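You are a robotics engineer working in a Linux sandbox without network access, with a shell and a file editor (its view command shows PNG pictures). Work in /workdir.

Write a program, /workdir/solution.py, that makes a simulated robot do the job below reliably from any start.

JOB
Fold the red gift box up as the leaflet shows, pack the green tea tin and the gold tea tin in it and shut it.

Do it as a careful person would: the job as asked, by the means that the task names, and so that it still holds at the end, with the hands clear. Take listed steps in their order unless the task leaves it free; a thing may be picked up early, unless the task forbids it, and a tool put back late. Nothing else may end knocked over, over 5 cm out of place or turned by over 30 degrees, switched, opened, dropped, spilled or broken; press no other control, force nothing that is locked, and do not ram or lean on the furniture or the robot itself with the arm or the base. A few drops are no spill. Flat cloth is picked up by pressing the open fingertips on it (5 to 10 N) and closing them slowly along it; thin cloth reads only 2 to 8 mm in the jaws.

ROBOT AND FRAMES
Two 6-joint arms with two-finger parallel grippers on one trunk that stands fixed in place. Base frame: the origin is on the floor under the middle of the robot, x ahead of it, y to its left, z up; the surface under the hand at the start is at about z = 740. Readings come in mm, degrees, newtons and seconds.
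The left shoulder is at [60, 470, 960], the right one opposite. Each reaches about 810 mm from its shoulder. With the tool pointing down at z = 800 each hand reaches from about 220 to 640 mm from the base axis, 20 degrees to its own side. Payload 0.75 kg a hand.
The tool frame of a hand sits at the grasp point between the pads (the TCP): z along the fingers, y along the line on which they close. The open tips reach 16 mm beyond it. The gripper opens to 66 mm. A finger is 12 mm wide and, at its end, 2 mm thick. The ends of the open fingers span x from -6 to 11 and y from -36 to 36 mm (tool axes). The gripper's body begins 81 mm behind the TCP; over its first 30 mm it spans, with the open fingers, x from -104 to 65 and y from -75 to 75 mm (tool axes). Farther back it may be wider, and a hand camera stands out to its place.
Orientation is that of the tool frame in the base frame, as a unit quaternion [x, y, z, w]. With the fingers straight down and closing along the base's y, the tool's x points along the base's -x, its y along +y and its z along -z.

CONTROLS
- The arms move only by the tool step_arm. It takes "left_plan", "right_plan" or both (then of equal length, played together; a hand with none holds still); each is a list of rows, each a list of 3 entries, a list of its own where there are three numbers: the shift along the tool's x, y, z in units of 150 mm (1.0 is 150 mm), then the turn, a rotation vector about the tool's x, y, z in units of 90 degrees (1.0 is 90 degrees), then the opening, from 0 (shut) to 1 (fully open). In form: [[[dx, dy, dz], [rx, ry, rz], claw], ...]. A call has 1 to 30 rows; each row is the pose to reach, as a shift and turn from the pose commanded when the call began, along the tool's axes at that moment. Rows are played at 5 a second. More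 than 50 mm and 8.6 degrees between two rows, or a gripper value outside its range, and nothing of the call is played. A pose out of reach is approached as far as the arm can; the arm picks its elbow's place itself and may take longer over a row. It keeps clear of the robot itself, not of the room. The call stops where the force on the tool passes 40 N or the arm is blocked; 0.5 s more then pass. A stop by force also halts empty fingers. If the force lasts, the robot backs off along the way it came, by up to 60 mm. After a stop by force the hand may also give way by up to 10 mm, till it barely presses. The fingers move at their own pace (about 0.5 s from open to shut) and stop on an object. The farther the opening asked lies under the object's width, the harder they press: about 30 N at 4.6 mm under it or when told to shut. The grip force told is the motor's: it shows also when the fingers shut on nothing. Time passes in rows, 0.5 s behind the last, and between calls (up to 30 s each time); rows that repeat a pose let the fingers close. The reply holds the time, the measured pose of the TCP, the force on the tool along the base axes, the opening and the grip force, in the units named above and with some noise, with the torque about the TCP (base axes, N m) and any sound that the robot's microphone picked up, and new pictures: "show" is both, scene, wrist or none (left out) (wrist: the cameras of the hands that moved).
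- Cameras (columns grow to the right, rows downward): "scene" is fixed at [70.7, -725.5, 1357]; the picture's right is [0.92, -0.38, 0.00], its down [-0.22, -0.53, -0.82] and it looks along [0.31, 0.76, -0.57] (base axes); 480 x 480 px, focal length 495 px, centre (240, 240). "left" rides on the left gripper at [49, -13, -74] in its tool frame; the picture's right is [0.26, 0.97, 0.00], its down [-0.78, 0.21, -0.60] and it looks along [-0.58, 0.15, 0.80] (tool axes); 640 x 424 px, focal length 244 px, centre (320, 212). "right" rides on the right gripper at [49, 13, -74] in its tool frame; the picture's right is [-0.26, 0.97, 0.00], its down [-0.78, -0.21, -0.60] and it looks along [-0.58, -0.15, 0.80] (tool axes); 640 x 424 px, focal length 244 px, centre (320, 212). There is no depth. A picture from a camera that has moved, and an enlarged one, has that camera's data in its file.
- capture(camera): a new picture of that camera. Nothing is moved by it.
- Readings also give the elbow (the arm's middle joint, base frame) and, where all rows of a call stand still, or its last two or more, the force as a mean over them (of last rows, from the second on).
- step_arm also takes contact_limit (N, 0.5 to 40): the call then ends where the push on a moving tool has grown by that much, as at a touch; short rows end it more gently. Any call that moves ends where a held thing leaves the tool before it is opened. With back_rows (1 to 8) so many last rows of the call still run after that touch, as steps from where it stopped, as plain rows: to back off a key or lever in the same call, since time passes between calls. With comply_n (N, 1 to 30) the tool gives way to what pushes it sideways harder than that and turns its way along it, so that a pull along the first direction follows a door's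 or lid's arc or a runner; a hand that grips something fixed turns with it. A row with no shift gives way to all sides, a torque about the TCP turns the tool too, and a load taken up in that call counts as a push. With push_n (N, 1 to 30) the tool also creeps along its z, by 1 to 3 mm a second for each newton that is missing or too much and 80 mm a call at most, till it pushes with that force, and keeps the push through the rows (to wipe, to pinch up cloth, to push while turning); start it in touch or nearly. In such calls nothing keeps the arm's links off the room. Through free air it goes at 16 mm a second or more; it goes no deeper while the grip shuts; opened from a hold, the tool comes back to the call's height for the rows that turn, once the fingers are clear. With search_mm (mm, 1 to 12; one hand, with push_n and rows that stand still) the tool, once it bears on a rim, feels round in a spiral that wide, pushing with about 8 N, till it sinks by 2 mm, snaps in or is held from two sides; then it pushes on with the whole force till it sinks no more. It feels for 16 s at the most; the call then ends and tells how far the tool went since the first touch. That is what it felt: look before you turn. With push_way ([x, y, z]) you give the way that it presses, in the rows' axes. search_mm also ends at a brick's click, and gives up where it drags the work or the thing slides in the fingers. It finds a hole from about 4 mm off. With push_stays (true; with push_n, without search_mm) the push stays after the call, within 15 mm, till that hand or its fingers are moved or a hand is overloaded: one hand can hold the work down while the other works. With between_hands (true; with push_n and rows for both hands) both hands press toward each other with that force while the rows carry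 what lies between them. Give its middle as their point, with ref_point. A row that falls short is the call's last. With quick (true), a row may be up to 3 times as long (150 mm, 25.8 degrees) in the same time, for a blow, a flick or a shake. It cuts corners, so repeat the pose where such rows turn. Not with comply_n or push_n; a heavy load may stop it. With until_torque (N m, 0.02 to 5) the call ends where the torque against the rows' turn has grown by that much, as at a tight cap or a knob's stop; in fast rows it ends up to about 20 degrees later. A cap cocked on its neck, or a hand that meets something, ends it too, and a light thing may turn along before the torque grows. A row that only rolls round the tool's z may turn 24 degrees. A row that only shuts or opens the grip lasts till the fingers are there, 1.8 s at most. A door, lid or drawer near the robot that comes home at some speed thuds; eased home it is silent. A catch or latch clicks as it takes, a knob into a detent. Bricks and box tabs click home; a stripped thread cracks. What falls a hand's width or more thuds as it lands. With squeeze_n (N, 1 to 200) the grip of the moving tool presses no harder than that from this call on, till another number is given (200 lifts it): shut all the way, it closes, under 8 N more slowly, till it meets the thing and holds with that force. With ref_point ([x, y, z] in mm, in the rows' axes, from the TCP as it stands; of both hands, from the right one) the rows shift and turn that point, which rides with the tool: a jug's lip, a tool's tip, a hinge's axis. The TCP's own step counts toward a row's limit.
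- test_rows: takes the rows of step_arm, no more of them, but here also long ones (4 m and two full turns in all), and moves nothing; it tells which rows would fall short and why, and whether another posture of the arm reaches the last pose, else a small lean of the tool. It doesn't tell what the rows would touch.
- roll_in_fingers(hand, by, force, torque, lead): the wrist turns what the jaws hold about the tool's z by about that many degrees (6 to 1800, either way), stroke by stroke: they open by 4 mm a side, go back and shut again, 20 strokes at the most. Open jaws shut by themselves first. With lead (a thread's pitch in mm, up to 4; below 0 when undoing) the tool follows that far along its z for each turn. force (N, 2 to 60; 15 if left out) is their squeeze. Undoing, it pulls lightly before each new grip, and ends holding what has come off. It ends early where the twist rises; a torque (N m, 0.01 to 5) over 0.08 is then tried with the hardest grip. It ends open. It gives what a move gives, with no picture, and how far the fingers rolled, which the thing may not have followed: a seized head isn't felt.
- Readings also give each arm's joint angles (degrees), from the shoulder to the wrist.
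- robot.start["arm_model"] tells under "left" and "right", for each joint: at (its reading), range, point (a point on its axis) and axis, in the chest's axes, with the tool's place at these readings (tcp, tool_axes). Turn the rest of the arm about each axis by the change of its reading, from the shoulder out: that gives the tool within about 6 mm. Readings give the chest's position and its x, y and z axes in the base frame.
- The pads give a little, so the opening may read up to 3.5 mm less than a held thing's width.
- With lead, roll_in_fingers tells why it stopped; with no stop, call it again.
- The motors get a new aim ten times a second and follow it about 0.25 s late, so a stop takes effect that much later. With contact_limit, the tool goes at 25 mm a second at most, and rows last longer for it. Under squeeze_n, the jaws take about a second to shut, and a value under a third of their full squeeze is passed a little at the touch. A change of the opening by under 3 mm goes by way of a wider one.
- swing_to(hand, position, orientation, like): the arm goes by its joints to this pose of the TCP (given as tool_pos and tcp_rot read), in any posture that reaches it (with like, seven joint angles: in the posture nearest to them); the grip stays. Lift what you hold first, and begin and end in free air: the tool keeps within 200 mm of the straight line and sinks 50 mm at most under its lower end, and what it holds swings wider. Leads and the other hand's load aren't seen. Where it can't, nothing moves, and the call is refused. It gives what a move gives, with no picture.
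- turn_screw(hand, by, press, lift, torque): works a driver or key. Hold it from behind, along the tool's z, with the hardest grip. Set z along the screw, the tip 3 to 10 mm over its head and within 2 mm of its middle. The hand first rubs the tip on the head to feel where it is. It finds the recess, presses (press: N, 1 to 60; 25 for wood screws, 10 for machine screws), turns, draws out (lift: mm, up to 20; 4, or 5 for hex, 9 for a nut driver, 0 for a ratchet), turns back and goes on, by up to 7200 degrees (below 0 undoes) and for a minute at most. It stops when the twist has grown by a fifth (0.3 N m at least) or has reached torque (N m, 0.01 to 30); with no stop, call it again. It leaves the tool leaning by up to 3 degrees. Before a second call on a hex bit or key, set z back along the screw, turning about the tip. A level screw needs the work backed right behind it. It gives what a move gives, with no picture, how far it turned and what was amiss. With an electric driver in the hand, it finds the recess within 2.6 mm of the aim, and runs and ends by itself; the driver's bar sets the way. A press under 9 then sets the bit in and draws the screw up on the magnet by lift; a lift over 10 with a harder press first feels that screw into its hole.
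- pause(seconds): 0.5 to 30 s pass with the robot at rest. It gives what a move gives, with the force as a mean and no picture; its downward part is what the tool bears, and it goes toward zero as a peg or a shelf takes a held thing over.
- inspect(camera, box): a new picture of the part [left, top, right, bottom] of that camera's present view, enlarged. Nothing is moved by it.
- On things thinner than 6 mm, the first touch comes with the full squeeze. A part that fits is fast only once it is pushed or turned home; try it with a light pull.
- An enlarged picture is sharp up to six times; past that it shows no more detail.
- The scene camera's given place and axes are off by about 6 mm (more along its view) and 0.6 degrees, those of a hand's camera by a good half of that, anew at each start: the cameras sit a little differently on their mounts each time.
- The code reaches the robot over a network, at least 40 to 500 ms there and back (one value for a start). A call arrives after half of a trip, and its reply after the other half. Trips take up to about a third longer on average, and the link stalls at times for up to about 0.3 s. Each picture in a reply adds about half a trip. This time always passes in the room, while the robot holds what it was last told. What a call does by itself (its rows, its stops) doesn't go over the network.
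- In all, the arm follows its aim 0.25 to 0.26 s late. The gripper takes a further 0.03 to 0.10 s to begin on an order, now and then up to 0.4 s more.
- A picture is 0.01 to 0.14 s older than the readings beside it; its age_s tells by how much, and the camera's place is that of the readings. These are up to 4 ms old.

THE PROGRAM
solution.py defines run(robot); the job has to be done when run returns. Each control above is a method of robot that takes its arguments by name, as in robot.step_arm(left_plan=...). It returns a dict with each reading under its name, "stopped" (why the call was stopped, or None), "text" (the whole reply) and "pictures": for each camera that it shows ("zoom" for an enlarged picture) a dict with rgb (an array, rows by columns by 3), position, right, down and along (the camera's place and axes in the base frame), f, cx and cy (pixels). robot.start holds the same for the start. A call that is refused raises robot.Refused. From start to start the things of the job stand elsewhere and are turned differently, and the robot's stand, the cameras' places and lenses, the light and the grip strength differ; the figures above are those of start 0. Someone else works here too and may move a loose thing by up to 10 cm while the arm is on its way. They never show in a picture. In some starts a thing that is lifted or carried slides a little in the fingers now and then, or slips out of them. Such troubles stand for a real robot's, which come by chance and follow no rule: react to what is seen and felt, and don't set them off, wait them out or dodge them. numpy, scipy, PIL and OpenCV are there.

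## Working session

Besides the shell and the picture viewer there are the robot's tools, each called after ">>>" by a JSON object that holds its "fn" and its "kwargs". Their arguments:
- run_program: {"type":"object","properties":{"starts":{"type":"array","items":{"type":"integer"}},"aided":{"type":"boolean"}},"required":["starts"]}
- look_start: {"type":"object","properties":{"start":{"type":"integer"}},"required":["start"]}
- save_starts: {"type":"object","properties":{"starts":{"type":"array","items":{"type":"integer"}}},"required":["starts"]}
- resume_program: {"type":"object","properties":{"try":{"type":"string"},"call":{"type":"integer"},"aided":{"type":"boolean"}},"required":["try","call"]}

Start 0 reads:
clock: 0.0
left_tool_pos: [457.9, 323.2, 998.1]
left_tcp_rot: [-0.001, 1.0, 0.002, -0.006]
left_contact_force: [0.1, 0.1, -0.2]
left_ft_torque: [-0.02, -0.04, 0.0]
left_grip_width: 65.8
left_grasp_force: 0.1
left_joint angles: [20.2, 13.9, 0.0, 83.6, 0.1, 83.3, 20.3]
left_elbow: [180.1, 425.7, 1238.0]
right_tool_pos: [342.8, -87.8, 1028.2]
right_tcp_rot: [-0.002, 1.0, -0.005, -0.004]
right_contact_force: [-0.1, 0.1, -0.5]
right_ft_torque: [-0.01, 0.02, 0.01]
right_grip_width: 65.9
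right_grasp_force: 0.0
right_joint angles: [53.5, 24.5, 0.0, 61.7, 0.0, 94.6, 53.3]
right_elbow: [165.5, -328.9, 1209.5]
chest position: [-0.0, 0.0, 959.9]
chest axes: [[1.0, 0.0004, 0.0], [-0.0004, 1.0, 0.0], [0.0, 0.0, 1.0]]
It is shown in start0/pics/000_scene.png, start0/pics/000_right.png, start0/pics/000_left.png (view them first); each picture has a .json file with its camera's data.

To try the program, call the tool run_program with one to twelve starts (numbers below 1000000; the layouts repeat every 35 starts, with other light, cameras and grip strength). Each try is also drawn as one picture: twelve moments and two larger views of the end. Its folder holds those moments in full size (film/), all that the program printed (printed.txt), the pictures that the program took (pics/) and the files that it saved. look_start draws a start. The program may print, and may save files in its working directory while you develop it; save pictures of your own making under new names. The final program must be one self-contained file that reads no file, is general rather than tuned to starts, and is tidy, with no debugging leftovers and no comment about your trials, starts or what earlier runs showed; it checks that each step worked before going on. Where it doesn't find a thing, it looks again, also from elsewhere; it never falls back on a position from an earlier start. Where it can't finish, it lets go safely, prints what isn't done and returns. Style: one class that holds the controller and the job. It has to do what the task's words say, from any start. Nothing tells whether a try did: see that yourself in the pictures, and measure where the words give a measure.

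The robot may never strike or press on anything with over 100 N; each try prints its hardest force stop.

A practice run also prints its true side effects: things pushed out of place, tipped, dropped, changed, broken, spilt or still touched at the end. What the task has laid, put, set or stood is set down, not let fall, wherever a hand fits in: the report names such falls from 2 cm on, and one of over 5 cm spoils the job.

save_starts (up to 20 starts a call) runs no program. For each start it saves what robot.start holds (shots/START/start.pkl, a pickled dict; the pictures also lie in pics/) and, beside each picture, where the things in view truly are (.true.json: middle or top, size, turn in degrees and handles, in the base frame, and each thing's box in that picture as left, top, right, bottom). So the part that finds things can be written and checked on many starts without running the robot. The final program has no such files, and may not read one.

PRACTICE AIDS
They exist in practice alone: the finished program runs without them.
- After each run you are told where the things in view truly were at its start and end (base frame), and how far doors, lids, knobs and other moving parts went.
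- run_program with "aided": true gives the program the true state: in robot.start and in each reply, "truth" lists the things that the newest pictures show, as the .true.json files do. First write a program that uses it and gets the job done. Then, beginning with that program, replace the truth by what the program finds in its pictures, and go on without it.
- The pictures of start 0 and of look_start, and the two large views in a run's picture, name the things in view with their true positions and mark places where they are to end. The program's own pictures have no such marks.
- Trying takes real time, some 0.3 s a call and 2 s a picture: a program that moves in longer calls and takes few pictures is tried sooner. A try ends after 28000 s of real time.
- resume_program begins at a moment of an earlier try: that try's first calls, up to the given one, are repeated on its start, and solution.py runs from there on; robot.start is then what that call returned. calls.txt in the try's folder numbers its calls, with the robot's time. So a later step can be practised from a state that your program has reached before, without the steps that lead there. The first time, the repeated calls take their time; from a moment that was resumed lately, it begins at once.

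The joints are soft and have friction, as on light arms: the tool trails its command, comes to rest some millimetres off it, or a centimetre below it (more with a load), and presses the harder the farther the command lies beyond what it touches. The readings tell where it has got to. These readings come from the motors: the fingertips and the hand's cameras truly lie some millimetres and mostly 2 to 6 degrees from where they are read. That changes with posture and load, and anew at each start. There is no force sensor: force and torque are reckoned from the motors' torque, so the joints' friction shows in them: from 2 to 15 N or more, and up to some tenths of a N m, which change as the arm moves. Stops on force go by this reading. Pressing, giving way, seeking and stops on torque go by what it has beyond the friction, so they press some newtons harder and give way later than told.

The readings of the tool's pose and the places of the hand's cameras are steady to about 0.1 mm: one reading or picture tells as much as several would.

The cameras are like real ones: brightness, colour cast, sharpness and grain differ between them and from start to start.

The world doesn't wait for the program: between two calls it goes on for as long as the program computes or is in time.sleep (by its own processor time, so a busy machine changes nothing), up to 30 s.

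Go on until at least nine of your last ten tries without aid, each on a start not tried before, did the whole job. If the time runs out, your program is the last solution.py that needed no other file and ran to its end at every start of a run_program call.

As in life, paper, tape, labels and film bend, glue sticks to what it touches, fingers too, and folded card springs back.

```bash
cd /workdir; ls -laR . | head -50; cat start0/pics/*.json; nproc; free -g
```

```text
.:
total 16
drwxr-xr-x  4 agent agent 4096 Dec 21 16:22 .
drwxr-xr-x 22 root  root  4096 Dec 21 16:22 ..
drwxr-xr-x  2 agent agent 4096 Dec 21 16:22 pics
drwxr-xr-x  3 agent agent 4096 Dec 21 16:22 start0

./pics:
total 8
drwxr-xr-x 2 agent agent 4096 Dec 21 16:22 .
drwxr-xr-x 4 agent agent 4096 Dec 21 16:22 ..

./start0:
total 12
drwxr-xr-x 3 agent agent 4096 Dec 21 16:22 .
drwxr-xr-x 4 agent agent 4096 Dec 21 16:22 ..
drwxr-xr-x 2 agent agent 4096 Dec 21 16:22 pics

./start0/pics:
total 976
drwxr-xr-x 2 agent agent   4096 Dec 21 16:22 .
drwxr-xr-x 3 agent agent   4096 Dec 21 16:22 ..
-rw-r--r-- 1 agent agent    195 Jan  1  1970 000_left.json
-rw-r--r-- 1 agent agent 322374 Jan  1  1970 000_left.png
-rw-r--r-- 1 agent agent    196 Jan  1  1970 000_right.json
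-rw-r--r-- 1 agent agent 343122 Jan  1  1970 000_right.png
-rw-r--r-- 1 agent agent    195 Jan  1  1970 000_scene.json
-rw-r--r-- 1 agent agent 307367 Jan  1  1970 000_scene.png
{"position": [410.4, 308.9, 1072.5], "right": [-0.2574, 0.9662, 0.0069], "down": [0.7828, 0.2043, 0.5878], "along": [0.5665, 0.1567, -0.809], "f": 244.4, "cx": 320.0, "cy": 212.0, "age_s": 0.038}{"position": [294.0, -74.5, 1102.5], "right": [0.2534, 0.9673, -0.0124], "down": [0.7813, -0.197, 0.5923], "along": [0.5705, -0.1597, -0.8056], "f": 244.4, "cx": 320.0, "cy": 212.0, "age_s": 0.04}{"position": [70.7, -725.5, 1357.0], "right": [0.9248, -0.3805, 0.0], "down": [-0.2179, -0.5297, -0.8197], "along": [0.3119, 0.758, -0.5728], "f": 494.8, "cx": 240.0, "cy": 240.0, "age_s": 0.098}2
               total        used        free      shared  buff/cache   available
Mem:               3           0           3           0           0           3
Swap:              0           0           0
```

View /workdir/start0/pics/000_scene.png

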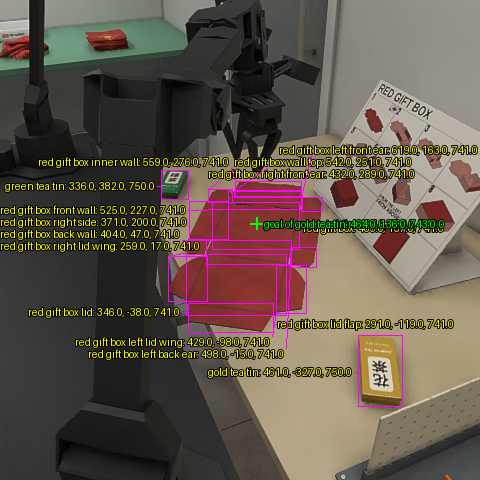

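View /workdir/start0/pics/000_right.png

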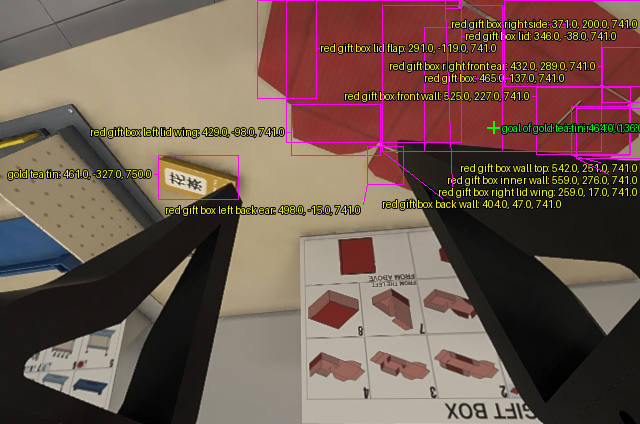

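View /workdir/start0/pics/000_left.png

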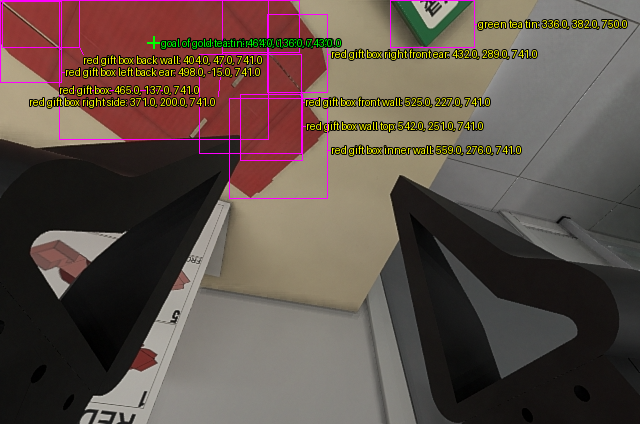

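>>> {"fn": "save_starts", "kwargs": {"starts": [0,1,2,3,4,5,6,7,8,9,10,11,12,13,14,15,16,17,18,19]}}

```text
shots/0: start.pkl, pics/000_scene.true.json, pics/000_right.true.json, pics/000_left.true.json
shots/1: start.pkl, pics/000_scene.true.json, pics/000_right.true.json, pics/000_left.true.json
shots/2: start.pkl, pics/000_scene.true.json, pics/000_right.true.json, pics/000_left.true.json
shots/3: start.pkl, pics/000_scene.true.json, pics/000_right.true.json, pics/000_left.true.json
shots/4: start.pkl, pics/000_scene.true.json, pics/000_right.true.json, pics/000_left.true.json
shots/5: start.pkl, pics/000_scene.true.json, pics/000_right.true.json, pics/000_left.true.json
shots/6: start.pkl, pics/000_scene.true.json, pics/000_right.true.json, pics/000_left.true.json
shots/7: start.pkl, pics/000_scene.true.json, pics/000_right.true.json, pics/000_left.true.json
shots/8: start.pkl, pics/000_scene.true.json, pics/000_right.true.json, pics/000_left.true.json
shots/9: start.pkl, pics/000_scene.true.json, pics/000_right.true.json, pics/000_left.true.json
shots/10: start.pkl, pics/000_scene.true.json, pics/000_right.true.json, pics/000_left.true.json
shots/11: start.pkl, pics/000_scene.true.json, pics/000_right.true.json, pics/000_left.true.json
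shots/12: start.pkl, pics/000_scene.true.json, pics/000_right.true.json, pics/000_left.true.json
shots/13: start.pkl, pics/000_scene.true.json, pics/000_right.true.json, pics/000_left.true.json
shots/14: start.pkl, pics/000_scene.true.json, pics/000_right.true.json, pics/000_left.true.json
shots/15: start.pkl, pics/000_scene.true.json, pics/000_right.true.json, pics/000_left.true.json
shots/16: start.pkl, pics/000_scene.true.json, pics/000_right.true.json, pics/000_left.true.json
shots/17: start.pkl, pics/000_scene.true.json, pics/000_right.true.json, pics/000_left.true.json
shots/18: start.pkl, pics/000_scene.true.json, pics/000_right.true.json, pics/000_left.true.json
shots/19: start.pkl, pics/000_scene.true.json, pics/000_right.true.json, pics/000_left.true.json
```

```bash
cd /workdir; ls -R shots | head -30; cat shots/0/pics/*scene.true.json; python3 -V; pip list 2>/dev/null
```

```text
shots:
0
1
10
11
12
13
14
15
16
17
18
19
2
3
4
5
6
7
8
9

shots/0:
pics
start.pkl

shots/0/pics:
000_left.json
000_left.png
000_left.true.json
{"time_s": 0.0, "things": [{"name": "red gift box", "centre": [465.0, 137.0, 741.0], "size": [173.0, 163.0, 3.0], "yaw": 146.0, "tilt": 0, "foot_top_z": [740.0, 743.0], "box": [212, 202, 299, 249]}, {"name": "green tea tin", "centre": [336.0, 382.0, 750.0], "size": [56.0, 120.0, 20.0], "yaw": -30.0, "tilt": 0, "foot_top_z": [740.0, 760.0], "box": [161, 170, 188, 199]}, {"name": "red gift box inside", "top": [464.0, 136.0, 743.0], "size": [146.0, 126.0], "yaw": 146.0}, {"name": "gold tea tin", "centre": [461.0, -327.0, 750.0], "size": [56.0, 120.0, 20.0], "yaw": 148.0, "tilt": 0, "foot_top_z": [740.0, 760.0], "box": [358, 335, 402, 406]}, {"name": "red gift box right front ear", "centre": [432.0, 289.0, 741.0], "handles": [[448.0, 306.0, 741.0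]], "moves": "turns", "axis": [0.83, -0.56, 0.0], "pivot": [414.0, 266.0, 741.0], "now": -0.0, "shut_open": [90.0, 0.0], "box": [208, 189, 232, 202]}, {"name": "red gift box wall top", "centre": [542.0, 251.0, 741.0], "moves": "turns", "axis": [0.83, -0.56, 0.0], "pivot": [540.0, 248.0, 741.0], "now": -0.0, "shut_open": [90.0, 0.0], "box": [234, 190, 301, 197]}, {"name": "red gift box inner wall", "centre": [559.0, 276.0, 741.0], "handles": [[569.0, 291.0, 741.0]], "moves": "turns", "axis": [0.83, -0.56, 0.0], "pivot": [544.0, 254.0, 741.0], "now": -0.0, "shut_open": [90.0, 0.0], "box": [235, 181, 301, 196]}, {"name": "red gift box front wall", "centre": [525.0, 227.0, 741.0], "moves": "turns", "axis": [0.83, -0.56, 0.0], "pivot": [511.0, 204.0, 741.0], "now": -0.0, "shut_open": [90.0, 0.0], "box": [228, 191, 302, 209]}, {"name": "red gift box lid", "centre": [346.0, -38.0, 741.0], "moves": "turns", "axis": [-0.83, 0.56, 0.0], "pivot": [389.0, 26.0, 741.0], "now": 0.0, "shut_open": [90.0, 0.0], "box": [186, 254, 286, 315]}, {"name": "red gift box lid flap", "centre": [291.0, -119.0, 741.0], "handles": [[283.0, -132.0, 741.0]], "moves": "turns", "axis": [-0.83, 0.56, 0.0], "pivot": [303.0, -101.0, 741.0], "now": 0.0, "shut_open": [90.0, 0.0], "box": [188, 303, 273, 332]}, {"name": "red gift box right side", "centre": [371.0, 200.0, 741.0], "moves": "turns", "axis": [0.56, 0.83, 0.0], "pivot": [393.0, 185.0, 741.0], "now": -0.0, "shut_open": [90.0, 0.0], "box": [189, 201, 228, 239]}, {"name": "red gift box left lid wing", "centre": [429.0, -98.0, 741.0], "handles": [[436.0, -118.0, 741.0]], "moves": "turns", "axis": [-0.56, -0.83, 0.0], "pivot": [414.0, -84.0, 741.0], "now": 0.0, "shut_open": [90.0, 0.0], "box": [276, 265, 306, 313]}, {"name": "red gift box right lid wing",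 "centre": [259.0, 17.0, 741.0], "handles": [[239.0, 16.0, 741.0]], "moves": "turns", "axis": [0.56, 0.83, 0.0], "pivot": [278.0, 8.0, 741.0], "now": 0.0, "shut_open": [90.0, 0.0], "box": [168, 256, 207, 301]}, {"name": "red gift box back wall", "centre": [404.0, 47.0, 741.0], "moves": "turns", "axis": [-0.83, 0.56, 0.0], "pivot": [419.0, 69.0, 741.0], "now": -0.0, "shut_open": [90.0, 0.0], "box": [206, 240, 291, 264]}, {"name": "red gift box left back ear", "centre": [498.0, -15.0, 741.0], "handles": [[476.0, -28.0, 741.0]], "moves": "turns", "axis": [-0.83, 0.56, 0.0], "pivot": [515.0, 8.0, 741.0], "now": 0.0, "shut_open": [90.0, 0.0], "box": [290, 247, 316, 267]}, {"name": "red gift box left front ear", "centre": [619.0, 163.0, 741.0], "handles": [[623.0, 187.0, 741.0]], "moves": "turns", "axis": [0.83, -0.56, 0.0], "pivot": [603.0, 138.0, 741.0], "now": -0.0, "shut_open": [90.0, 0.0], "box": [301, 197, 322, 211]}]}Python 3.13.15
```

```bash
cd /workdir; mkdir -p t; cat > t/a.py <<'E'
import pickle,json,numpy as np
from PIL import Image
ims=[]
for s in range(20):
    d=pickle.load(open(f'shots/{s}/start.pkl','rb'))
    ims.append(d['pictures']['scene']['rgb'])
    T={t['name']:t for t in json.load(open(f'shots/{s}/pics/000_scene.true.json'))['things']}
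    o=[]
    for n in ['red gift box','green tea tin','gold tea tin']:
        if n in T: o.append((T[n]['centre'],T[n]['size'],T[n]['yaw']))
        else: o.append(None)
    print(s,*o, T.get('red gift box inside',{}).get('size'))
print(d.keys()); print(d['text']); print(d['arm_model'])
Image.fromarray(np.vstack([np.hstack(ims[i*4:i*4+4]) for i in range(3)])).save('t/m.png')
E
python3 t/a.py; python3 -c "import cv2,scipy,numpy;print(cv2.__version__,scipy.__version__,numpy.__version__)"; python3 -c "import matplotlib"; python3 -c "import mujoco"
```

```text
0 ([465.0, 137.0, 741.0], [173.0, 163.0, 3.0], 146.0) ([336.0, 382.0, 750.0], [56.0, 120.0, 20.0], -30.0) ([461.0, -327.0, 750.0], [56.0, 120.0, 20.0], 148.0) [146.0, 126.0]
1 ([364.0, 83.0, 741.0], [173.0, 163.0, 3.0], 171.0) ([426.0, 444.0, 750.0], [56.0, 120.0, 20.0], -88.0) ([410.0, -269.0, 750.0], [56.0, 120.0, 20.0], 138.0) [146.0, 126.0]
2 ([389.0, 148.0, 741.0], [173.0, 163.0, 3.0], 142.0) ([386.0, 447.0, 750.0], [56.0, 120.0, 20.0], 95.0) ([395.0, -309.0, 750.0], [56.0, 120.0, 20.0], -71.0) [146.0, 126.0]
3 ([358.0, 69.0, 741.0], [173.0, 163.0, 3.0], 152.0) ([439.0, 320.0, 750.0], [56.0, 120.0, 20.0], -32.0) ([420.0, -405.0, 750.0], [56.0, 120.0, 20.0], -52.0) [146.0, 126.0]
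4 ([423.0, 35.0, 741.0], [173.0, 163.0, 3.0], 180.0) ([471.0, 379.0, 750.0], [56.0, 120.0, 20.0], 92.0) ([509.0, -359.0, 750.0], [56.0, 120.0, 20.0], -59.0) [146.0, 126.0]
5 ([419.0, -14.0, 741.0], [173.0, 163.0, 3.0], 171.0) ([416.0, 340.0, 750.0], [56.0, 120.0, 20.0], -79.0) ([440.0, -398.0, 750.0], [56.0, 120.0, 20.0], -87.0) [146.0, 126.0]
6 ([443.0, 105.0, 741.0], [173.0, 163.0, 3.0], -168.0) ([554.0, 363.0, 750.0], [56.0, 120.0, 20.0], -64.0) ([410.0, -311.0, 750.0], [56.0, 120.0, 20.0], 96.0) [146.0, 126.0]
7 ([382.0, 0.0, 741.0], [173.0, 163.0, 3.0], -5.0) ([356.0, 403.0, 750.0], [56.0, 120.0, 20.0], 21.0) ([442.0, -328.0, 750.0], [56.0, 120.0, 20.0], -161.0) [146.0, 126.0]
8 ([477.0, -16.0, 741.0], [173.0, 163.0, 3.0], -161.0) ([624.0, 340.0, 750.0], [56.0, 120.0, 20.0], -129.0) ([399.0, -350.0, 750.0], [56.0, 120.0, 20.0], -166.0) [146.0, 126.0]
9 ([441.0, 14.0, 741.0], [173.0, 163.0, 3.0], -6.0) ([540.0, 417.0, 750.0], [56.0, 120.0, 20.0], -119.0) ([394.0, -279.0, 750.0], [56.0, 120.0, 20.0], 65.0) [146.0, 126.0]
10 ([387.0, -73.0, 741.0], [173.0, 163.0, 3.0], 154.0) ([485.0, 331.0, 750.0], [56.0, 120.0, 20.0], -26.0) ([523.0, -404.0, 750.0], [56.0, 120.0, 20.0], 131.0) [146.0, 126.0]
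11 ([375.0, 49.0, 741.0], [173.0, 163.0, 3.0], -149.0) ([372.0, 327.0, 750.0], [56.0, 120.0, 20.0], 148.0) ([425.0, -402.0, 750.0], [56.0, 120.0, 20.0], 140.0) [146.0, 126.0]
12 ([450.0, 48.0, 741.0], [173.0, 163.0, 3.0], -175.0) ([485.0, 372.0, 750.0], [56.0, 120.0, 20.0], -142.0) ([613.0, -256.0, 750.0], [56.0, 120.0, 20.0], -20.0) [146.0, 126.0]
13 ([455.0, 92.0, 741.0], [173.0, 163.0, 3.0], -167.0) ([440.0, 383.0, 750.0], [56.0, 120.0, 20.0], 70.0) ([649.0, -273.0, 750.0], [56.0, 120.0, 20.0], 160.0) [146.0, 126.0]
14 ([382.0, 48.0, 741.0], [173.0, 163.0, 3.0], -168.0) ([331.0, 370.0, 750.0], [56.0, 120.0, 20.0], -144.0) ([450.0, -376.0, 750.0], [56.0, 120.0, 20.0], 7.0) [146.0, 126.0]
15 ([380.0, 175.0, 741.0], [173.0, 163.0, 3.0], -179.0) ([327.0, 466.0, 750.0], [56.0, 120.0, 20.0], -126.0) ([426.0, -259.0, 750.0], [56.0, 120.0, 20.0], 144.0) [146.0, 126.0]
16 ([498.0, 116.0, 741.0], [173.0, 163.0, 3.0], 179.0) ([457.0, 379.0, 750.0], [56.0, 120.0, 20.0], 33.0) ([465.0, -325.0, 750.0], [56.0, 120.0, 20.0], 124.0) [146.0, 126.0]
17 ([421.0, 61.0, 741.0], [173.0, 163.0, 3.0], -176.0) ([358.0, 330.0, 750.0], [56.0, 120.0, 20.0], 93.0) ([437.0, -423.0, 750.0], [56.0, 120.0, 20.0], -29.0) [146.0, 126.0]
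18 ([392.0, 44.0, 741.0], [173.0, 163.0, 3.0], 156.0) ([445.0, 325.0, 750.0], [56.0, 120.0, 20.0], 108.0) ([561.0, -391.0, 750.0], [56.0, 120.0, 20.0], 103.0) [146.0, 126.0]
19 ([472.0, 107.0, 741.0], [173.0, 163.0, 3.0], 163.0) ([381.0, 365.0, 750.0], [56.0, 120.0, 20.0], 143.0) ([414.0, -329.0, 750.0], [56.0, 120.0, 20.0], 49.0) [146.0, 126.0]
dict_keys(['stopped', 'text', 'clock', 'left_tool_pos', 'left_tcp_rot', 'left_contact_force', 'left_ft_torque', 'left_grip_width', 'left_grasp_force', 'left_joint angles', 'left_elbow', 'right_tool_pos', 'right_tcp_rot', 'right_contact_force', 'right_ft_torque', 'right_grip_width', 'right_grasp_force', 'right_joint angles', 'right_elbow', 'chest position', 'chest axes', 'pictures', 'arm_model'])
clock: 0.0
left_tool_pos: [312.1, 167.9, 1058.8]
left_tcp_rot: [0.0, 1.0, 0.004, -0.003]
left_contact_force: [-0.6, -0.5, -0.4]
left_ft_torque: [0.05, 0.01, 0.02]
left_grip_width: 65.7
left_grasp_force: 0.1
left_joint angles: [50.1, 7.0, 0.0, 81.5, 0.0, 92.1, 50.1]
left_elbow: [119.5, 396.3, 1251.4]
right_tool_pos: [284.6, -52.1, 947.2]
right_tcp_rot: [-0.002, 1.0, -0.006, -0.003]
right_contact_force: [-0.1, 0.2, 1.3]
right_ft_torque: [0.02, -0.02, -0.01]
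right_grip_width: 65.9
right_grasp_force: 0.0
right_joint angles: [61.8, 25.5, 0.0, 75.7, 0.0, 79.5, 61.6]
right_elbow: [149.4, -310.0, 1205.1]
chest position: [-0.1, 0.0, 959.8]
chest axes: [[1.0, 0.0, 0.0], [0.0, 1.0, 0.0], [0.0, 0.0, 1.0]]
{'left': {'at': [50.15, 6.97, 0.0, 81.53, 0.0, 92.12, 50.12], 'range': [[-175.0, 175.0], [-104.0, 70.0], [0.0, 0.0], [2.0, 178.0], [-175.0, 175.0], [-105.0, 126.0], [-175.0, 175.0]], 'point': [[60.0, 470.0, -48.0], [60.0, 470.0, 0.0], [60.0, 470.0, 0.0], [121.2, 396.7, 290.6], [249.3, 243.2, 295.8], [313.4, 166.5, 298.4], [312.7, 167.3, 193.7]], 'axis': [[0.0, 0.0, -1.0], [0.7677, 0.6408, 0.0], [0.0, 0.0, 0.0], [0.7677, 0.6408, 0.0], [-0.6406, 0.7674, -0.0263], [0.7677, 0.6408, 0.0], [0.0069, -0.0083, 0.9999]], 'slides': [False, False, False, False, False, False, False], 'tcp': [312.1, 168.1, 98.7], 'tool_axes': [[-1.0, -0.0004, 0.0061], [-0.0003, 1.0, 0.0083], [-0.0061, 0.0083, -0.9999]]}, 'right': {'at': [61.75, 25.47, 0.0, 75.75, -0.02, 79.52, 61.55], 'range': [[-175.0, 175.0], [-104.0, 70.0], [0.0, 0.0], [2.0, 178.0], [-175.0, 175.0], [-105.0, 126.0], [-175.0, 175.0]], 'point': [[60.0, -470.0, -48.1], [60.0, -470.0, 0.0], [60.0, -470.0, 0.0], [146.5, -309.0, 245.2], [239.4, -136.2, 206.3], [285.8, -49.8, 186.8], [285.2, -51.0, 82.1]], 'axis': [[0.0, 0.0, 1.0], [-0.8809, 0.4733, 0.0], [0.0, 0.0, 0.0], [-0.8809, 0.4733, 0.0], [0.4642, 0.8641, -0.1946], [-0.8809, 0.4732, -0.0004], [-0.0059, -0.0116, -0.9999]], 'slides': [False, False, False, False, False, False, False], 'tcp': [284.7, -52.1, -12.9], 'tool_axes': [[-1.0, -0.0027, 0.0051], [-0.0028, 0.9999, -0.0116], [-0.0051, -0.0116, -0.9999]]}}
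4.12.0 1.16.1 2.3.5Traceback (most recent call last):
  File "<string>", line 1, in <module>
    import matplotlib
ModuleNotFoundError: No module named 'matplotlib'
```

View /workdir/t/m.png

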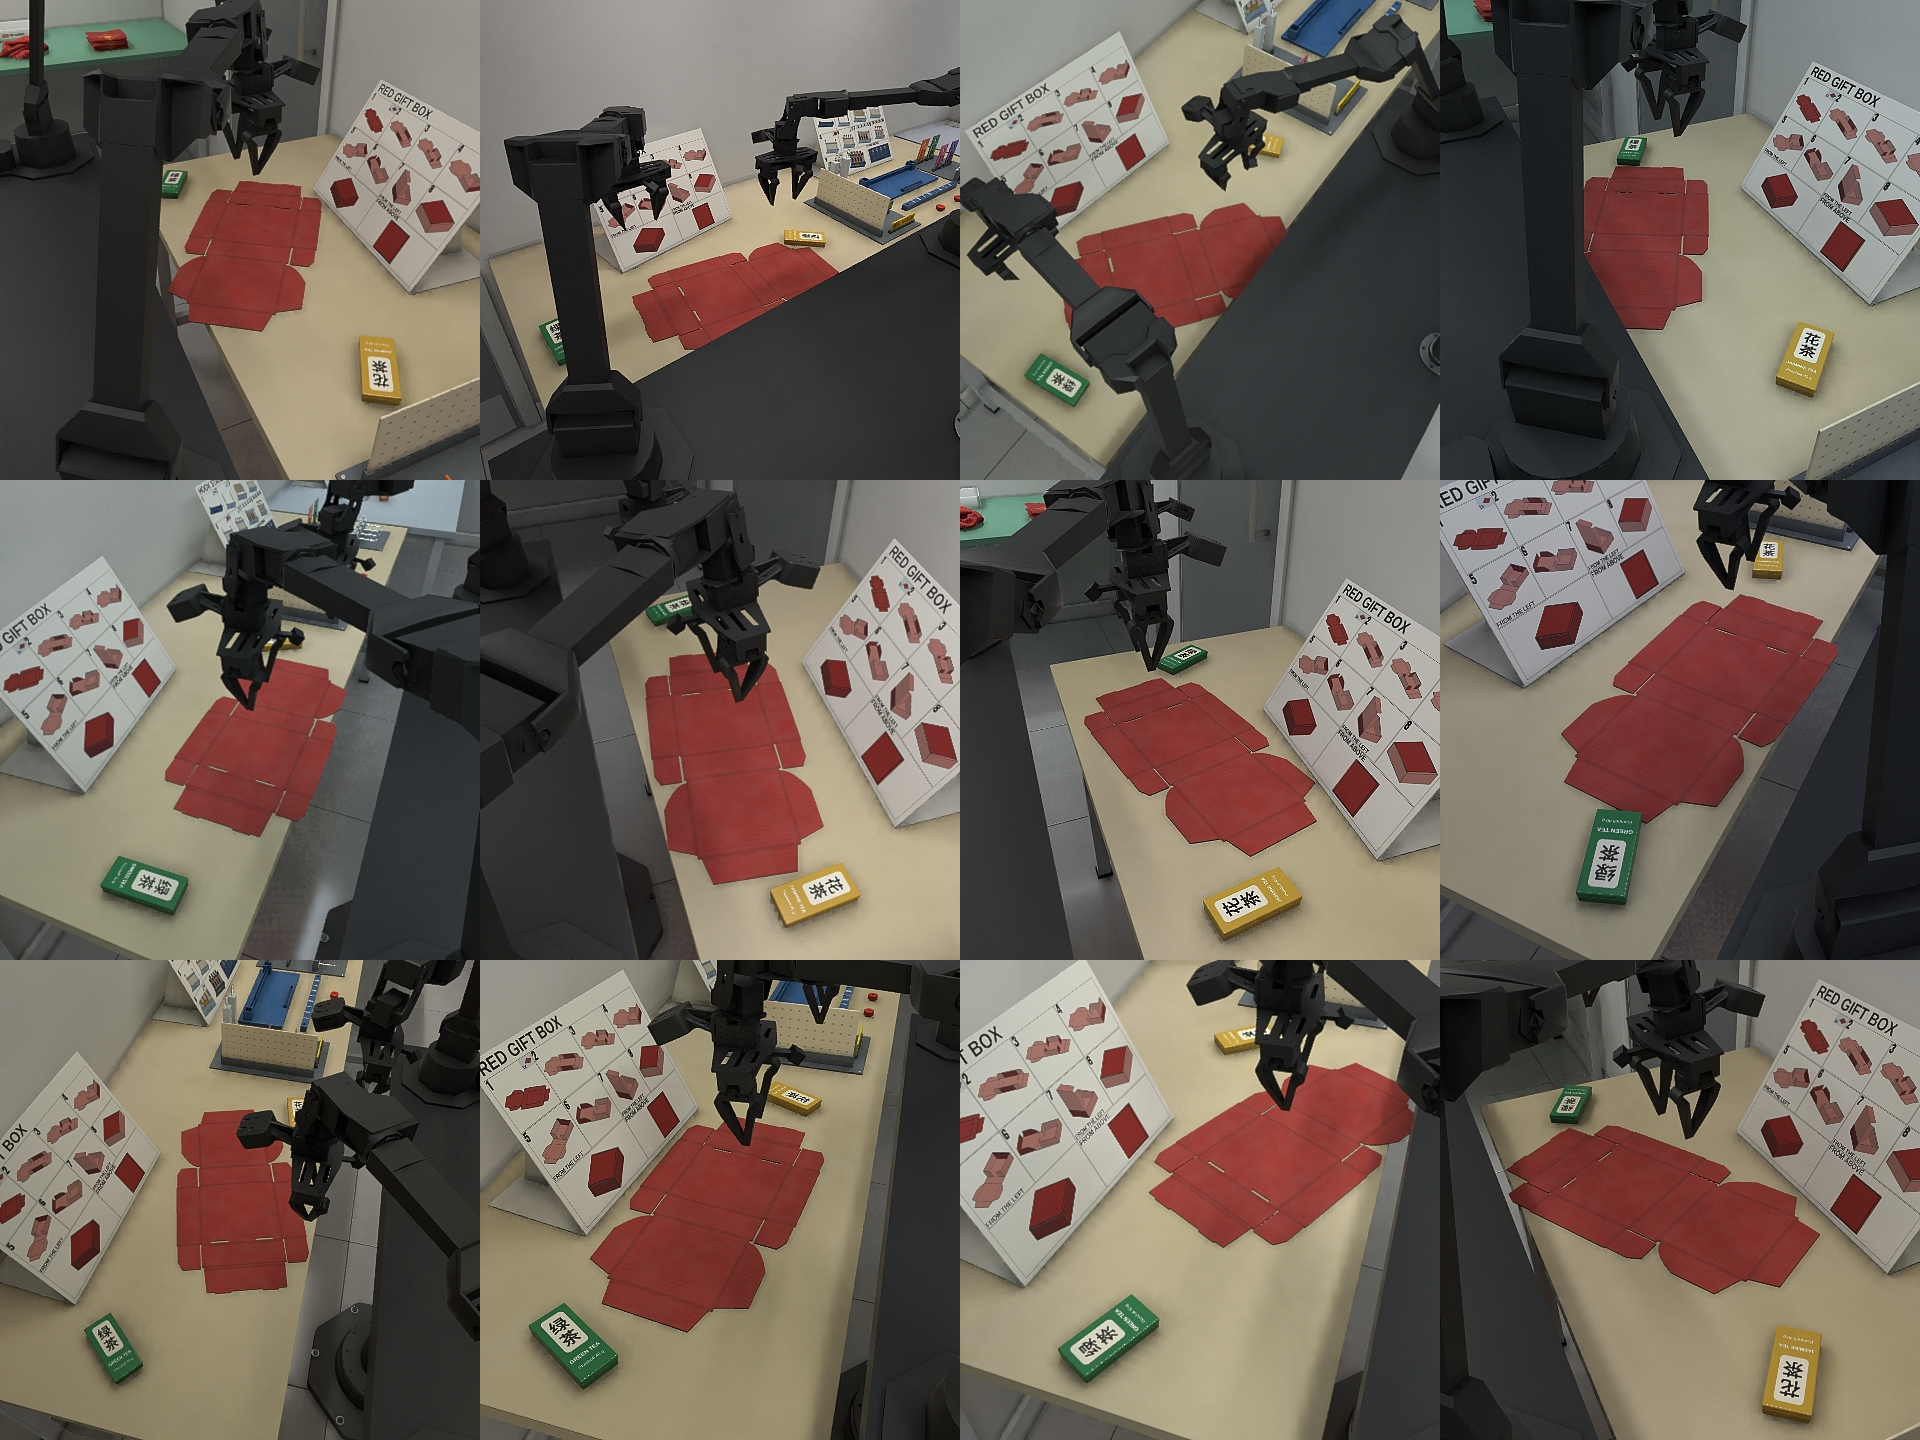

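>>> {"fn": "run_program", "kwargs": {"starts": [7]}}

```text
start 7: the program ran to its end; ended at 2 s after 5 calls; force stops 0; side effects: none; picture: runs/002_start7/film.png
truly, at the start (base frame, mm): red gift box middle [382.0, 0.0, 741.0], turned -5.0 degrees; green tea tin middle [356.0, 403.0, 750.0], turned 21.0 degrees; red gift box inside top [382.0, 2.0, 743.0], turned -5.0 degrees; gold tea tin middle [442.0, -328.0, 750.0], turned -161.0 degrees; red gift box left back ear middle [278.0, 117.0, 741.0], turned to 0.0 degrees (shut 90.0, open 0.0); red gift box back wall middle [391.0, 108.0, 741.0], turned to -0.0 degrees (shut 90.0, open 0.0); red gift box left lid wing middle [298.0, 223.0, 741.0], turned to 0.0 degrees (shut 90.0, open 0.0); red gift box lid middle [400.0, 211.0, 741.0], turned to 0.0 degrees (shut 90.0, open 0.0); red gift box left side middle [269.0, 10.0, 741.0], turned to -0.0 degrees (shut 90.0, open 0.0); red gift box right back ear middle [503.0, 98.0, 741.0], turned to 0.0 degrees (shut 90.0, open 0.0); red gift box left front ear middle [260.0, -97.0, 741.0], turned to -0.0 degrees (shut 90.0, open 0.0); red gift box right lid wing middle [502.0, 205.0, 741.0], turned to 0.0 degrees (shut 90.0, open 0.0); red gift box lid flap middle [408.0, 309.0, 741.0], turned to 0.0 degrees (shut 90.0, open 0.0); red gift box right side middle [494.0, -9.0, 741.0], turned to -0.0 degrees (shut 90.0, open 0.0); red gift box front wall middle [372.0, -108.0, 741.0], turned to -0.0 degrees (shut 90.0, open 0.0); red gift box wall top middle [370.0, -137.0, 741.0], turned to -0.0 degrees (shut 90.0, open 0.0)
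truly, at the end (base frame, mm): red gift box middle [382.0, 0.0, 741.0], turned -5.0 degrees; green tea tin middle [356.0, 403.0, 750.0], turned 21.0 degrees; red gift box inside top [382.0, 2.0, 743.0], turned -5.0 degrees; gold tea tin middle [442.0, -328.0, 750.0], turned -161.0 degrees; red gift box left back ear middle [278.0, 117.0, 741.0], turned to 0.0 degrees (shut 90.0, open 0.0); red gift box back wall middle [391.0, 108.0, 741.0], turned to -0.0 degrees (shut 90.0, open 0.0); red gift box left lid wing middle [298.0, 223.0, 741.0], turned to 0.0 degrees (shut 90.0, open 0.0); red gift box lid middle [400.0, 211.0, 741.0], turned to 0.0 degrees (shut 90.0, open 0.0); red gift box left side middle [269.0, 10.0, 741.0], turned to -0.0 degrees (shut 90.0, open 0.0); red gift box right back ear middle [503.0, 98.0, 741.0], turned to 0.0 degrees (shut 90.0, open 0.0); red gift box left front ear middle [260.0, -97.0, 741.0], turned to -0.0 degrees (shut 90.0, open 0.0); red gift box right lid wing middle [502.0, 205.0, 741.0], turned to 0.0 degrees (shut 90.0, open 0.0); red gift box lid flap middle [408.0, 309.0, 741.0], turned to 0.0 degrees (shut 90.0, open 0.0); red gift box right side middle [494.0, -9.0, 741.0], turned to -0.0 degrees (shut 90.0, open 0.0); red gift box front wall middle [372.0, -108.0, 741.0], turned to -0.0 degrees (shut 90.0, open 0.0); red gift box wall top middle [370.0, -137.0, 741.0], turned to -0.0 degrees (shut 90.0, open 0.0)
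truly, parts that move: red gift box left back ear turns from 90 (shut) to 0 (open) degrees: 0 at the start, 0 to 0 on the way, 0 at the end; red gift box back wall turns from 90 (shut) to 0 (open) degrees: -0 at the start, -0 to -0 on the way, -0 at the end; red gift box left lid wing turns from 90 (shut) to 0 (open) degrees: 0 at the start, 0 to 0 on the way, 0 at the end; red gift box lid turns from 90 (shut) to 0 (open) degrees: 0 at the start, 0 to 0 on the way, 0 at the end; red gift box left side turns from 90 (shut) to 0 (open) degrees: -0 at the start, -0 to -0 on the way, -0 at the end; red gift box right back ear turns from 90 (shut) to 0 (open) degrees: 0 at the start, 0 to 0 on the way, 0 at the end; red gift box left front ear turns from 90 (shut) to 0 (open) degrees: -0 at the start, -0 to -0 on the way, -0 at the end; red gift box right lid wing turns from 90 (shut) to 0 (open) degrees: 0 at the start, 0 to 0 on the way, 0 at the end
4.36 times; it has an f, cx and cy of its own
{'position': array([  71.8,  776.8, 1402.4]), 'right': array([-0.897 , -0.4419,  0.    ]), 'down': array([-0.302 ,  0.6129, -0.7301]), 'along': array([ 0.3227, -0.655 , -0.6833]), 'f': 2637.6, 'cx': 560.0, 'cy': 640.0, 'age_s': 0.046, 'rgb': (480, 480, 3)}
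```

>>> {"fn": "save_starts", "kwargs": {"starts": [20,21,22,23,24,25,26,27,28,29,30,31,32,33,34]}}

```text
shots/20: start.pkl, pics/000_scene.true.json, pics/000_right.true.json, pics/000_left.true.json
shots/21: start.pkl, pics/000_scene.true.json, pics/000_right.true.json, pics/000_left.true.json
shots/22: start.pkl, pics/000_scene.true.json, pics/000_right.true.json, pics/000_left.true.json
shots/23: start.pkl, pics/000_scene.true.json, pics/000_right.true.json, pics/000_left.true.json
shots/24: start.pkl, pics/000_scene.true.json, pics/000_right.true.json, pics/000_left.true.json
shots/25: start.pkl, pics/000_scene.true.json, pics/000_right.true.json, pics/000_left.true.json
shots/26: start.pkl, pics/000_scene.true.json, pics/000_right.true.json, pics/000_left.true.json
shots/27: start.pkl, pics/000_scene.true.json, pics/000_right.true.json, pics/000_left.true.json
shots/28: start.pkl, pics/000_scene.true.json, pics/000_right.true.json, pics/000_left.true.json
shots/29: start.pkl, pics/000_scene.true.json, pics/000_right.true.json, pics/000_left.true.json
shots/30: start.pkl, pics/000_scene.true.json, pics/000_right.true.json, pics/000_left.true.json
shots/31: start.pkl, pics/000_scene.true.json, pics/000_right.true.json, pics/000_left.true.json
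shots/32: start.pkl, pics/000_scene.true.json, pics/000_right.true.json, pics/000_left.true.json
shots/33: start.pkl, pics/000_scene.true.json, pics/000_right.true.json, pics/000_left.true.json
shots/34: start.pkl, pics/000_scene.true.json, pics/000_right.true.json, pics/000_left.true.json
```

```bash
cd /workdir; ls -R runs/002_start7; cat > t/a.py <<'E'
import pickle,json,numpy as np
from PIL import Image
for s in range(20,35):
    T={t['name']:t for t in json.load(open(f'shots/{s}/pics/000_scene.true.json'))['things']}
    o=[]
    for n in ['red gift box','green tea tin','gold tea tin']:
        if n in T: o.append((T[n]['centre'][:2],T[n]['yaw']))
        else: o.append(None)
    print(s,*o)
import glob
f=sorted(glob.glob('runs/002_start7/pics/*zoom*.png'))
ims=[np.array(Image.open(x).convert('RGB')) for x in f[1:5]]
Image.fromarray(np.vstack([np.hstack(ims[i*2:i*2+2]) for i in range(2)])).save('t/m.png')
E
python3 t/a.py
```

```text
runs/002_start7:
calls.txt
film
film.png
pics
printed.txt
solution.py

runs/002_start7/film:
00_0s.png
01_0s.png
02_0s.png
03_0s.png
04_0s.png
05_0s.png
06_2s.png
07_2s.png
08_2s.png
09_2s.png
10_2s.png
11_2s.png

runs/002_start7/pics:
000_left.json
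000_left.png
000_right.json
000_right.png
000_scene.json
000_scene.png
001_zoom.json
001_zoom.png
002_zoom.json
002_zoom.png
003_zoom.json
003_zoom.png
004_zoom.json
004_zoom.png
005_zoom.json
005_zoom.png
20 ([405.0, 147.0], 160.0) ([448.0, 414.0], 9.0) ([564.0, -257.0], 115.0)
21 ([412.0, 149.0], 141.0) ([434.0, 421.0], 11.0) ([395.0, -281.0], 150.0)
22 ([401.0, 52.0], 143.0) ([362.0, 380.0], 75.0) ([417.0, -313.0], 83.0)
23 ([396.0, 77.0], -168.0) ([413.0, 347.0], -76.0) ([490.0, -331.0], 53.0)
24 ([512.0, 201.0], 178.0) ([434.0, 468.0], 15.0) ([358.0, -303.0], 85.0)
25 ([444.0, 74.0], -180.0) ([501.0, 387.0], 100.0) ([618.0, -330.0], -164.0)
26 ([425.0, 115.0], -165.0) ([341.0, 361.0], -159.0) ([578.0, -324.0], 162.0)
27 ([472.0, -23.0], 14.0) ([356.0, 381.0], 62.0) ([441.0, -339.0], 176.0)
28 ([441.0, 95.0], 163.0) ([577.0, 379.0], 116.0) ([551.0, -297.0], 106.0)
29 ([489.0, -18.0], 9.0) ([520.0, 373.0], -108.0) ([460.0, -363.0], -96.0)
30 ([463.0, 29.0], -171.0) ([425.0, 360.0], 16.0) ([427.0, -331.0], -119.0)
31 ([436.0, 92.0], 170.0) ([436.0, 419.0], -25.0) ([620.0, -249.0], -180.0)
32 ([318.0, -75.0], 143.0) ([326.0, 264.0], 48.0) ([324.0, -498.0], 46.0)
33 ([400.0, 60.0], 150.0) ([591.0, 325.0], 68.0) ([491.0, -334.0], -14.0)
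34 ([410.0, 104.0], 179.0) ([371.0, 437.0], 113.0) ([421.0, -312.0], 40.0)
```

View /workdir/t/m.png

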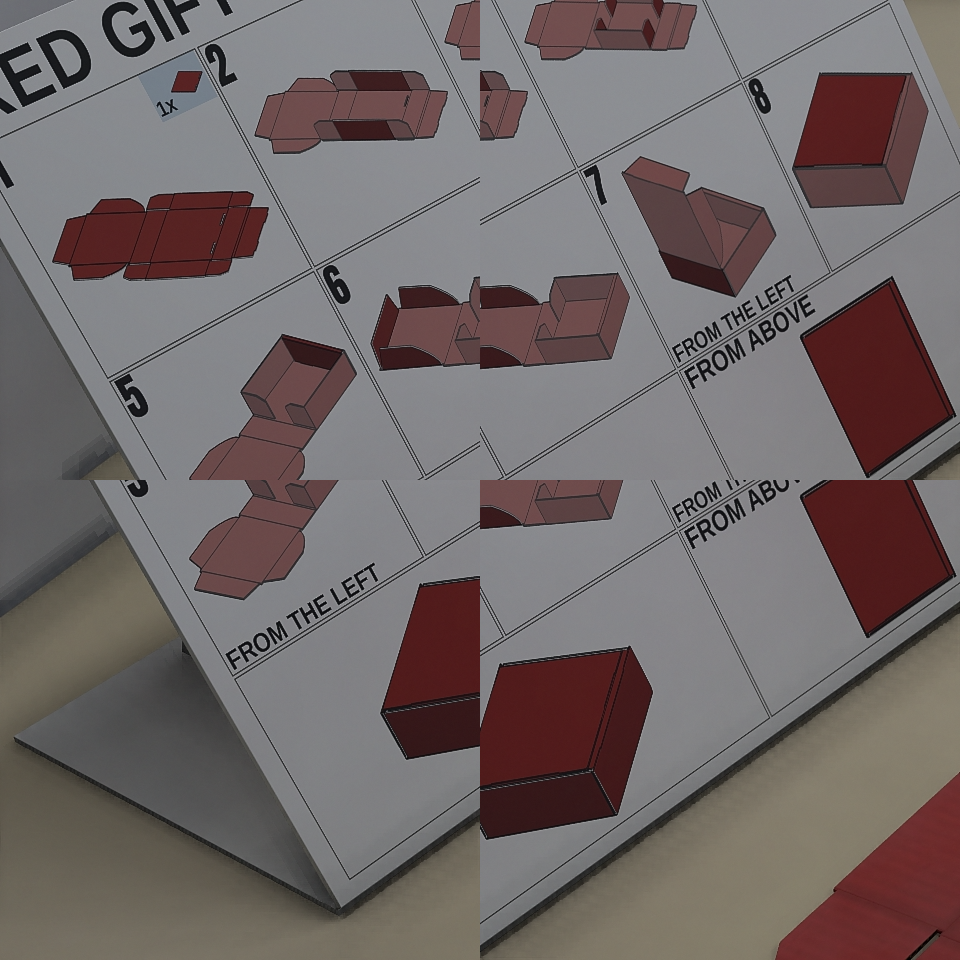

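```bash
cd /workdir; cat > solution.py <<'E'
import numpy as np
from PIL import Image
def run(robot):
    for c in [(60,85),(122,58),(165,35),(55,140),(100,150),(140,115),(175,68),(120,205)]:
        c=(c[0],c[1])
    for c in [(45,135),(88,118),(130,100),(165,70),(60,185),(100,165),(135,130),(165,105),(185,155),(90,215)]:
        r=robot.inspect(camera='scene',box=[c[0]-40,c[1]-40,c[0]+40,c[1]+40])
E
```

```text
(no output)
```

>>> {"fn": "run_program", "kwargs": {"starts": [9]}}

```text
start 9: the program ran to its end; ended at 3 s after 10 calls; force stops 0; side effects: none; picture: runs/004_start9/film.png
truly, at the start (base frame, mm): red gift box middle [441.0, 14.0, 741.0], turned -6.0 degrees; green tea tin middle [540.0, 417.0, 750.0], turned -119.0 degrees; red gift box inside top [442.0, 15.0, 743.0], turned -6.0 degrees; gold tea tin middle [394.0, -279.0, 750.0], turned 65.0 degrees; red gift box left lid wing middle [360.0, 237.0, 741.0], turned to 0.0 degrees (shut 90.0, open 0.0); red gift box left back ear middle [339.0, 132.0, 741.0], turned to 0.0 degrees (shut 90.0, open 0.0); red gift box lid middle [462.0, 224.0, 741.0], turned to 0.0 degrees (shut 90.0, open 0.0); red gift box back wall middle [452.0, 121.0, 741.0], turned to -0.0 degrees (shut 90.0, open 0.0); red gift box left front ear middle [319.0, -82.0, 741.0], turned to -0.0 degrees (shut 90.0, open 0.0); red gift box wall top middle [428.0, -124.0, 741.0], turned to -0.0 degrees (shut 90.0, open 0.0); red gift box inner wall middle [425.0, -153.0, 741.0], turned to -0.0 degrees (shut 90.0, open 0.0); red gift box front wall middle [431.0, -94.0, 741.0], turned to -0.0 degrees (shut 90.0, open 0.0); red gift box lid flap middle [471.0, 322.0, 741.0], turned to 0.0 degrees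 (shut 90.0, open 0.0); red gift box left side middle [329.0, 25.0, 741.0], turned to -0.0 degrees (shut 90.0, open 0.0); red gift box right lid wing middle [564.0, 217.0, 741.0], turned to 0.0 degrees (shut 90.0, open 0.0); red gift box right back ear middle [564.0, 110.0, 741.0], turned to 0.0 degrees (shut 90.0, open 0.0)
truly, at the end (base frame, mm): red gift box middle [441.0, 14.0, 741.0], turned -6.0 degrees; green tea tin middle [540.0, 417.0, 750.0], turned -119.0 degrees; red gift box inside top [442.0, 15.0, 743.0], turned -6.0 degrees; gold tea tin middle [394.0, -279.0, 750.0], turned 65.0 degrees; red gift box left lid wing middle [360.0, 237.0, 741.0], turned to 0.0 degrees (shut 90.0, open 0.0); red gift box left back ear middle [339.0, 132.0, 741.0], turned to 0.0 degrees (shut 90.0, open 0.0); red gift box lid middle [462.0, 224.0, 741.0], turned to 0.0 degrees (shut 90.0, open 0.0); red gift box back wall middle [452.0, 121.0, 741.0], turned to -0.0 degrees (shut 90.0, open 0.0); red gift box left front ear middle [319.0, -82.0, 741.0], turned to -0.0 degrees (shut 90.0, open 0.0); red gift box wall top middle [428.0, -124.0, 741.0], turned to -0.0 degrees (shut 90.0, open 0.0); red gift box inner wall middle [425.0, -153.0, 741.0], turned to -0.0 degrees (shut 90.0, open 0.0); red gift box front wall middle [431.0, -94.0, 741.0], turned to -0.0 degrees (shut 90.0, open 0.0); red gift box lid flap middle [471.0, 322.0, 741.0], turned to 0.0 degrees (shut 90.0, open 0.0); red gift box left side middle [329.0, 25.0, 741.0], turned to -0.0 degrees (shut 90.0, open 0.0); red gift box right lid wing middle [564.0, 217.0, 741.0], turned to 0.0 degrees (shut 90.0, open 0.0); red gift box right back ear middle [564.0, 110.0, 741.0], turned to 0.0 degrees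 (shut 90.0, open 0.0)
truly, parts that move: red gift box left lid wing turns from 90 (shut) to 0 (open) degrees: 0 at the start, 0 to 0 on the way, 0 at the end; red gift box left back ear turns from 90 (shut) to 0 (open) degrees: 0 at the start, 0 to 0 on the way, 0 at the end; red gift box lid turns from 90 (shut) to 0 (open) degrees: 0 at the start, 0 to 0 on the way, 0 at the end; red gift box back wall turns from 90 (shut) to 0 (open) degrees: -0 at the start, -0 to -0 on the way, -0 at the end; red gift box left front ear turns from 90 (shut) to 0 (open) degrees: -0 at the start, -0 to -0 on the way, -0 at the end; red gift box wall top turns from 90 (shut) to 0 (open) degrees: -0 at the start, -0 to -0 on the way, -0 at the end; red gift box inner wall turns from 90 (shut) to 0 (open) degrees: -0 at the start, -0 to -0 on the way, -0 at the end; red gift box front wall turns from 90 (shut) to 0 (open) degrees: -0 at the start, -0 to -0 on the way, -0 at the end
```

```bash
cd /workdir; cat > t/mont.py <<'E'
import sys,numpy as np
from PIL import Image, ImageDraw
def mont(files,cols,out='t/m.png',w=None,label=True):
    ims=[Image.open(f).convert('RGB') if isinstance(f,str) else Image.fromarray(f) for f in files]
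    if w: ims=[i.resize((w,int(i.height*w/i.width)),Image.LANCZOS) for i in ims]
    W=max(i.width for i in ims);H=max(i.height for i in ims)
    rows=(len(ims)+cols-1)//cols
    M=Image.new('RGB',(W*cols,H*rows))
    for k,i in enumerate(ims):
        if label and isinstance(files[k],str): ImageDraw.Draw(i).text((3,3),files[k].split('/')[-1],fill=(0,255,255))
        M.paste(i,(k%cols*W,k//cols*H))
    M.save(out)
if __name__=='__main__':
    mont(sys.argv[3:],int(sys.argv[1]),w=int(sys.argv[2]) or None)
E
python3 t/mont.py 4 400 $(ls runs/004_start9/pics/*zoom.png | head -8)
```

```text
(no output)
```

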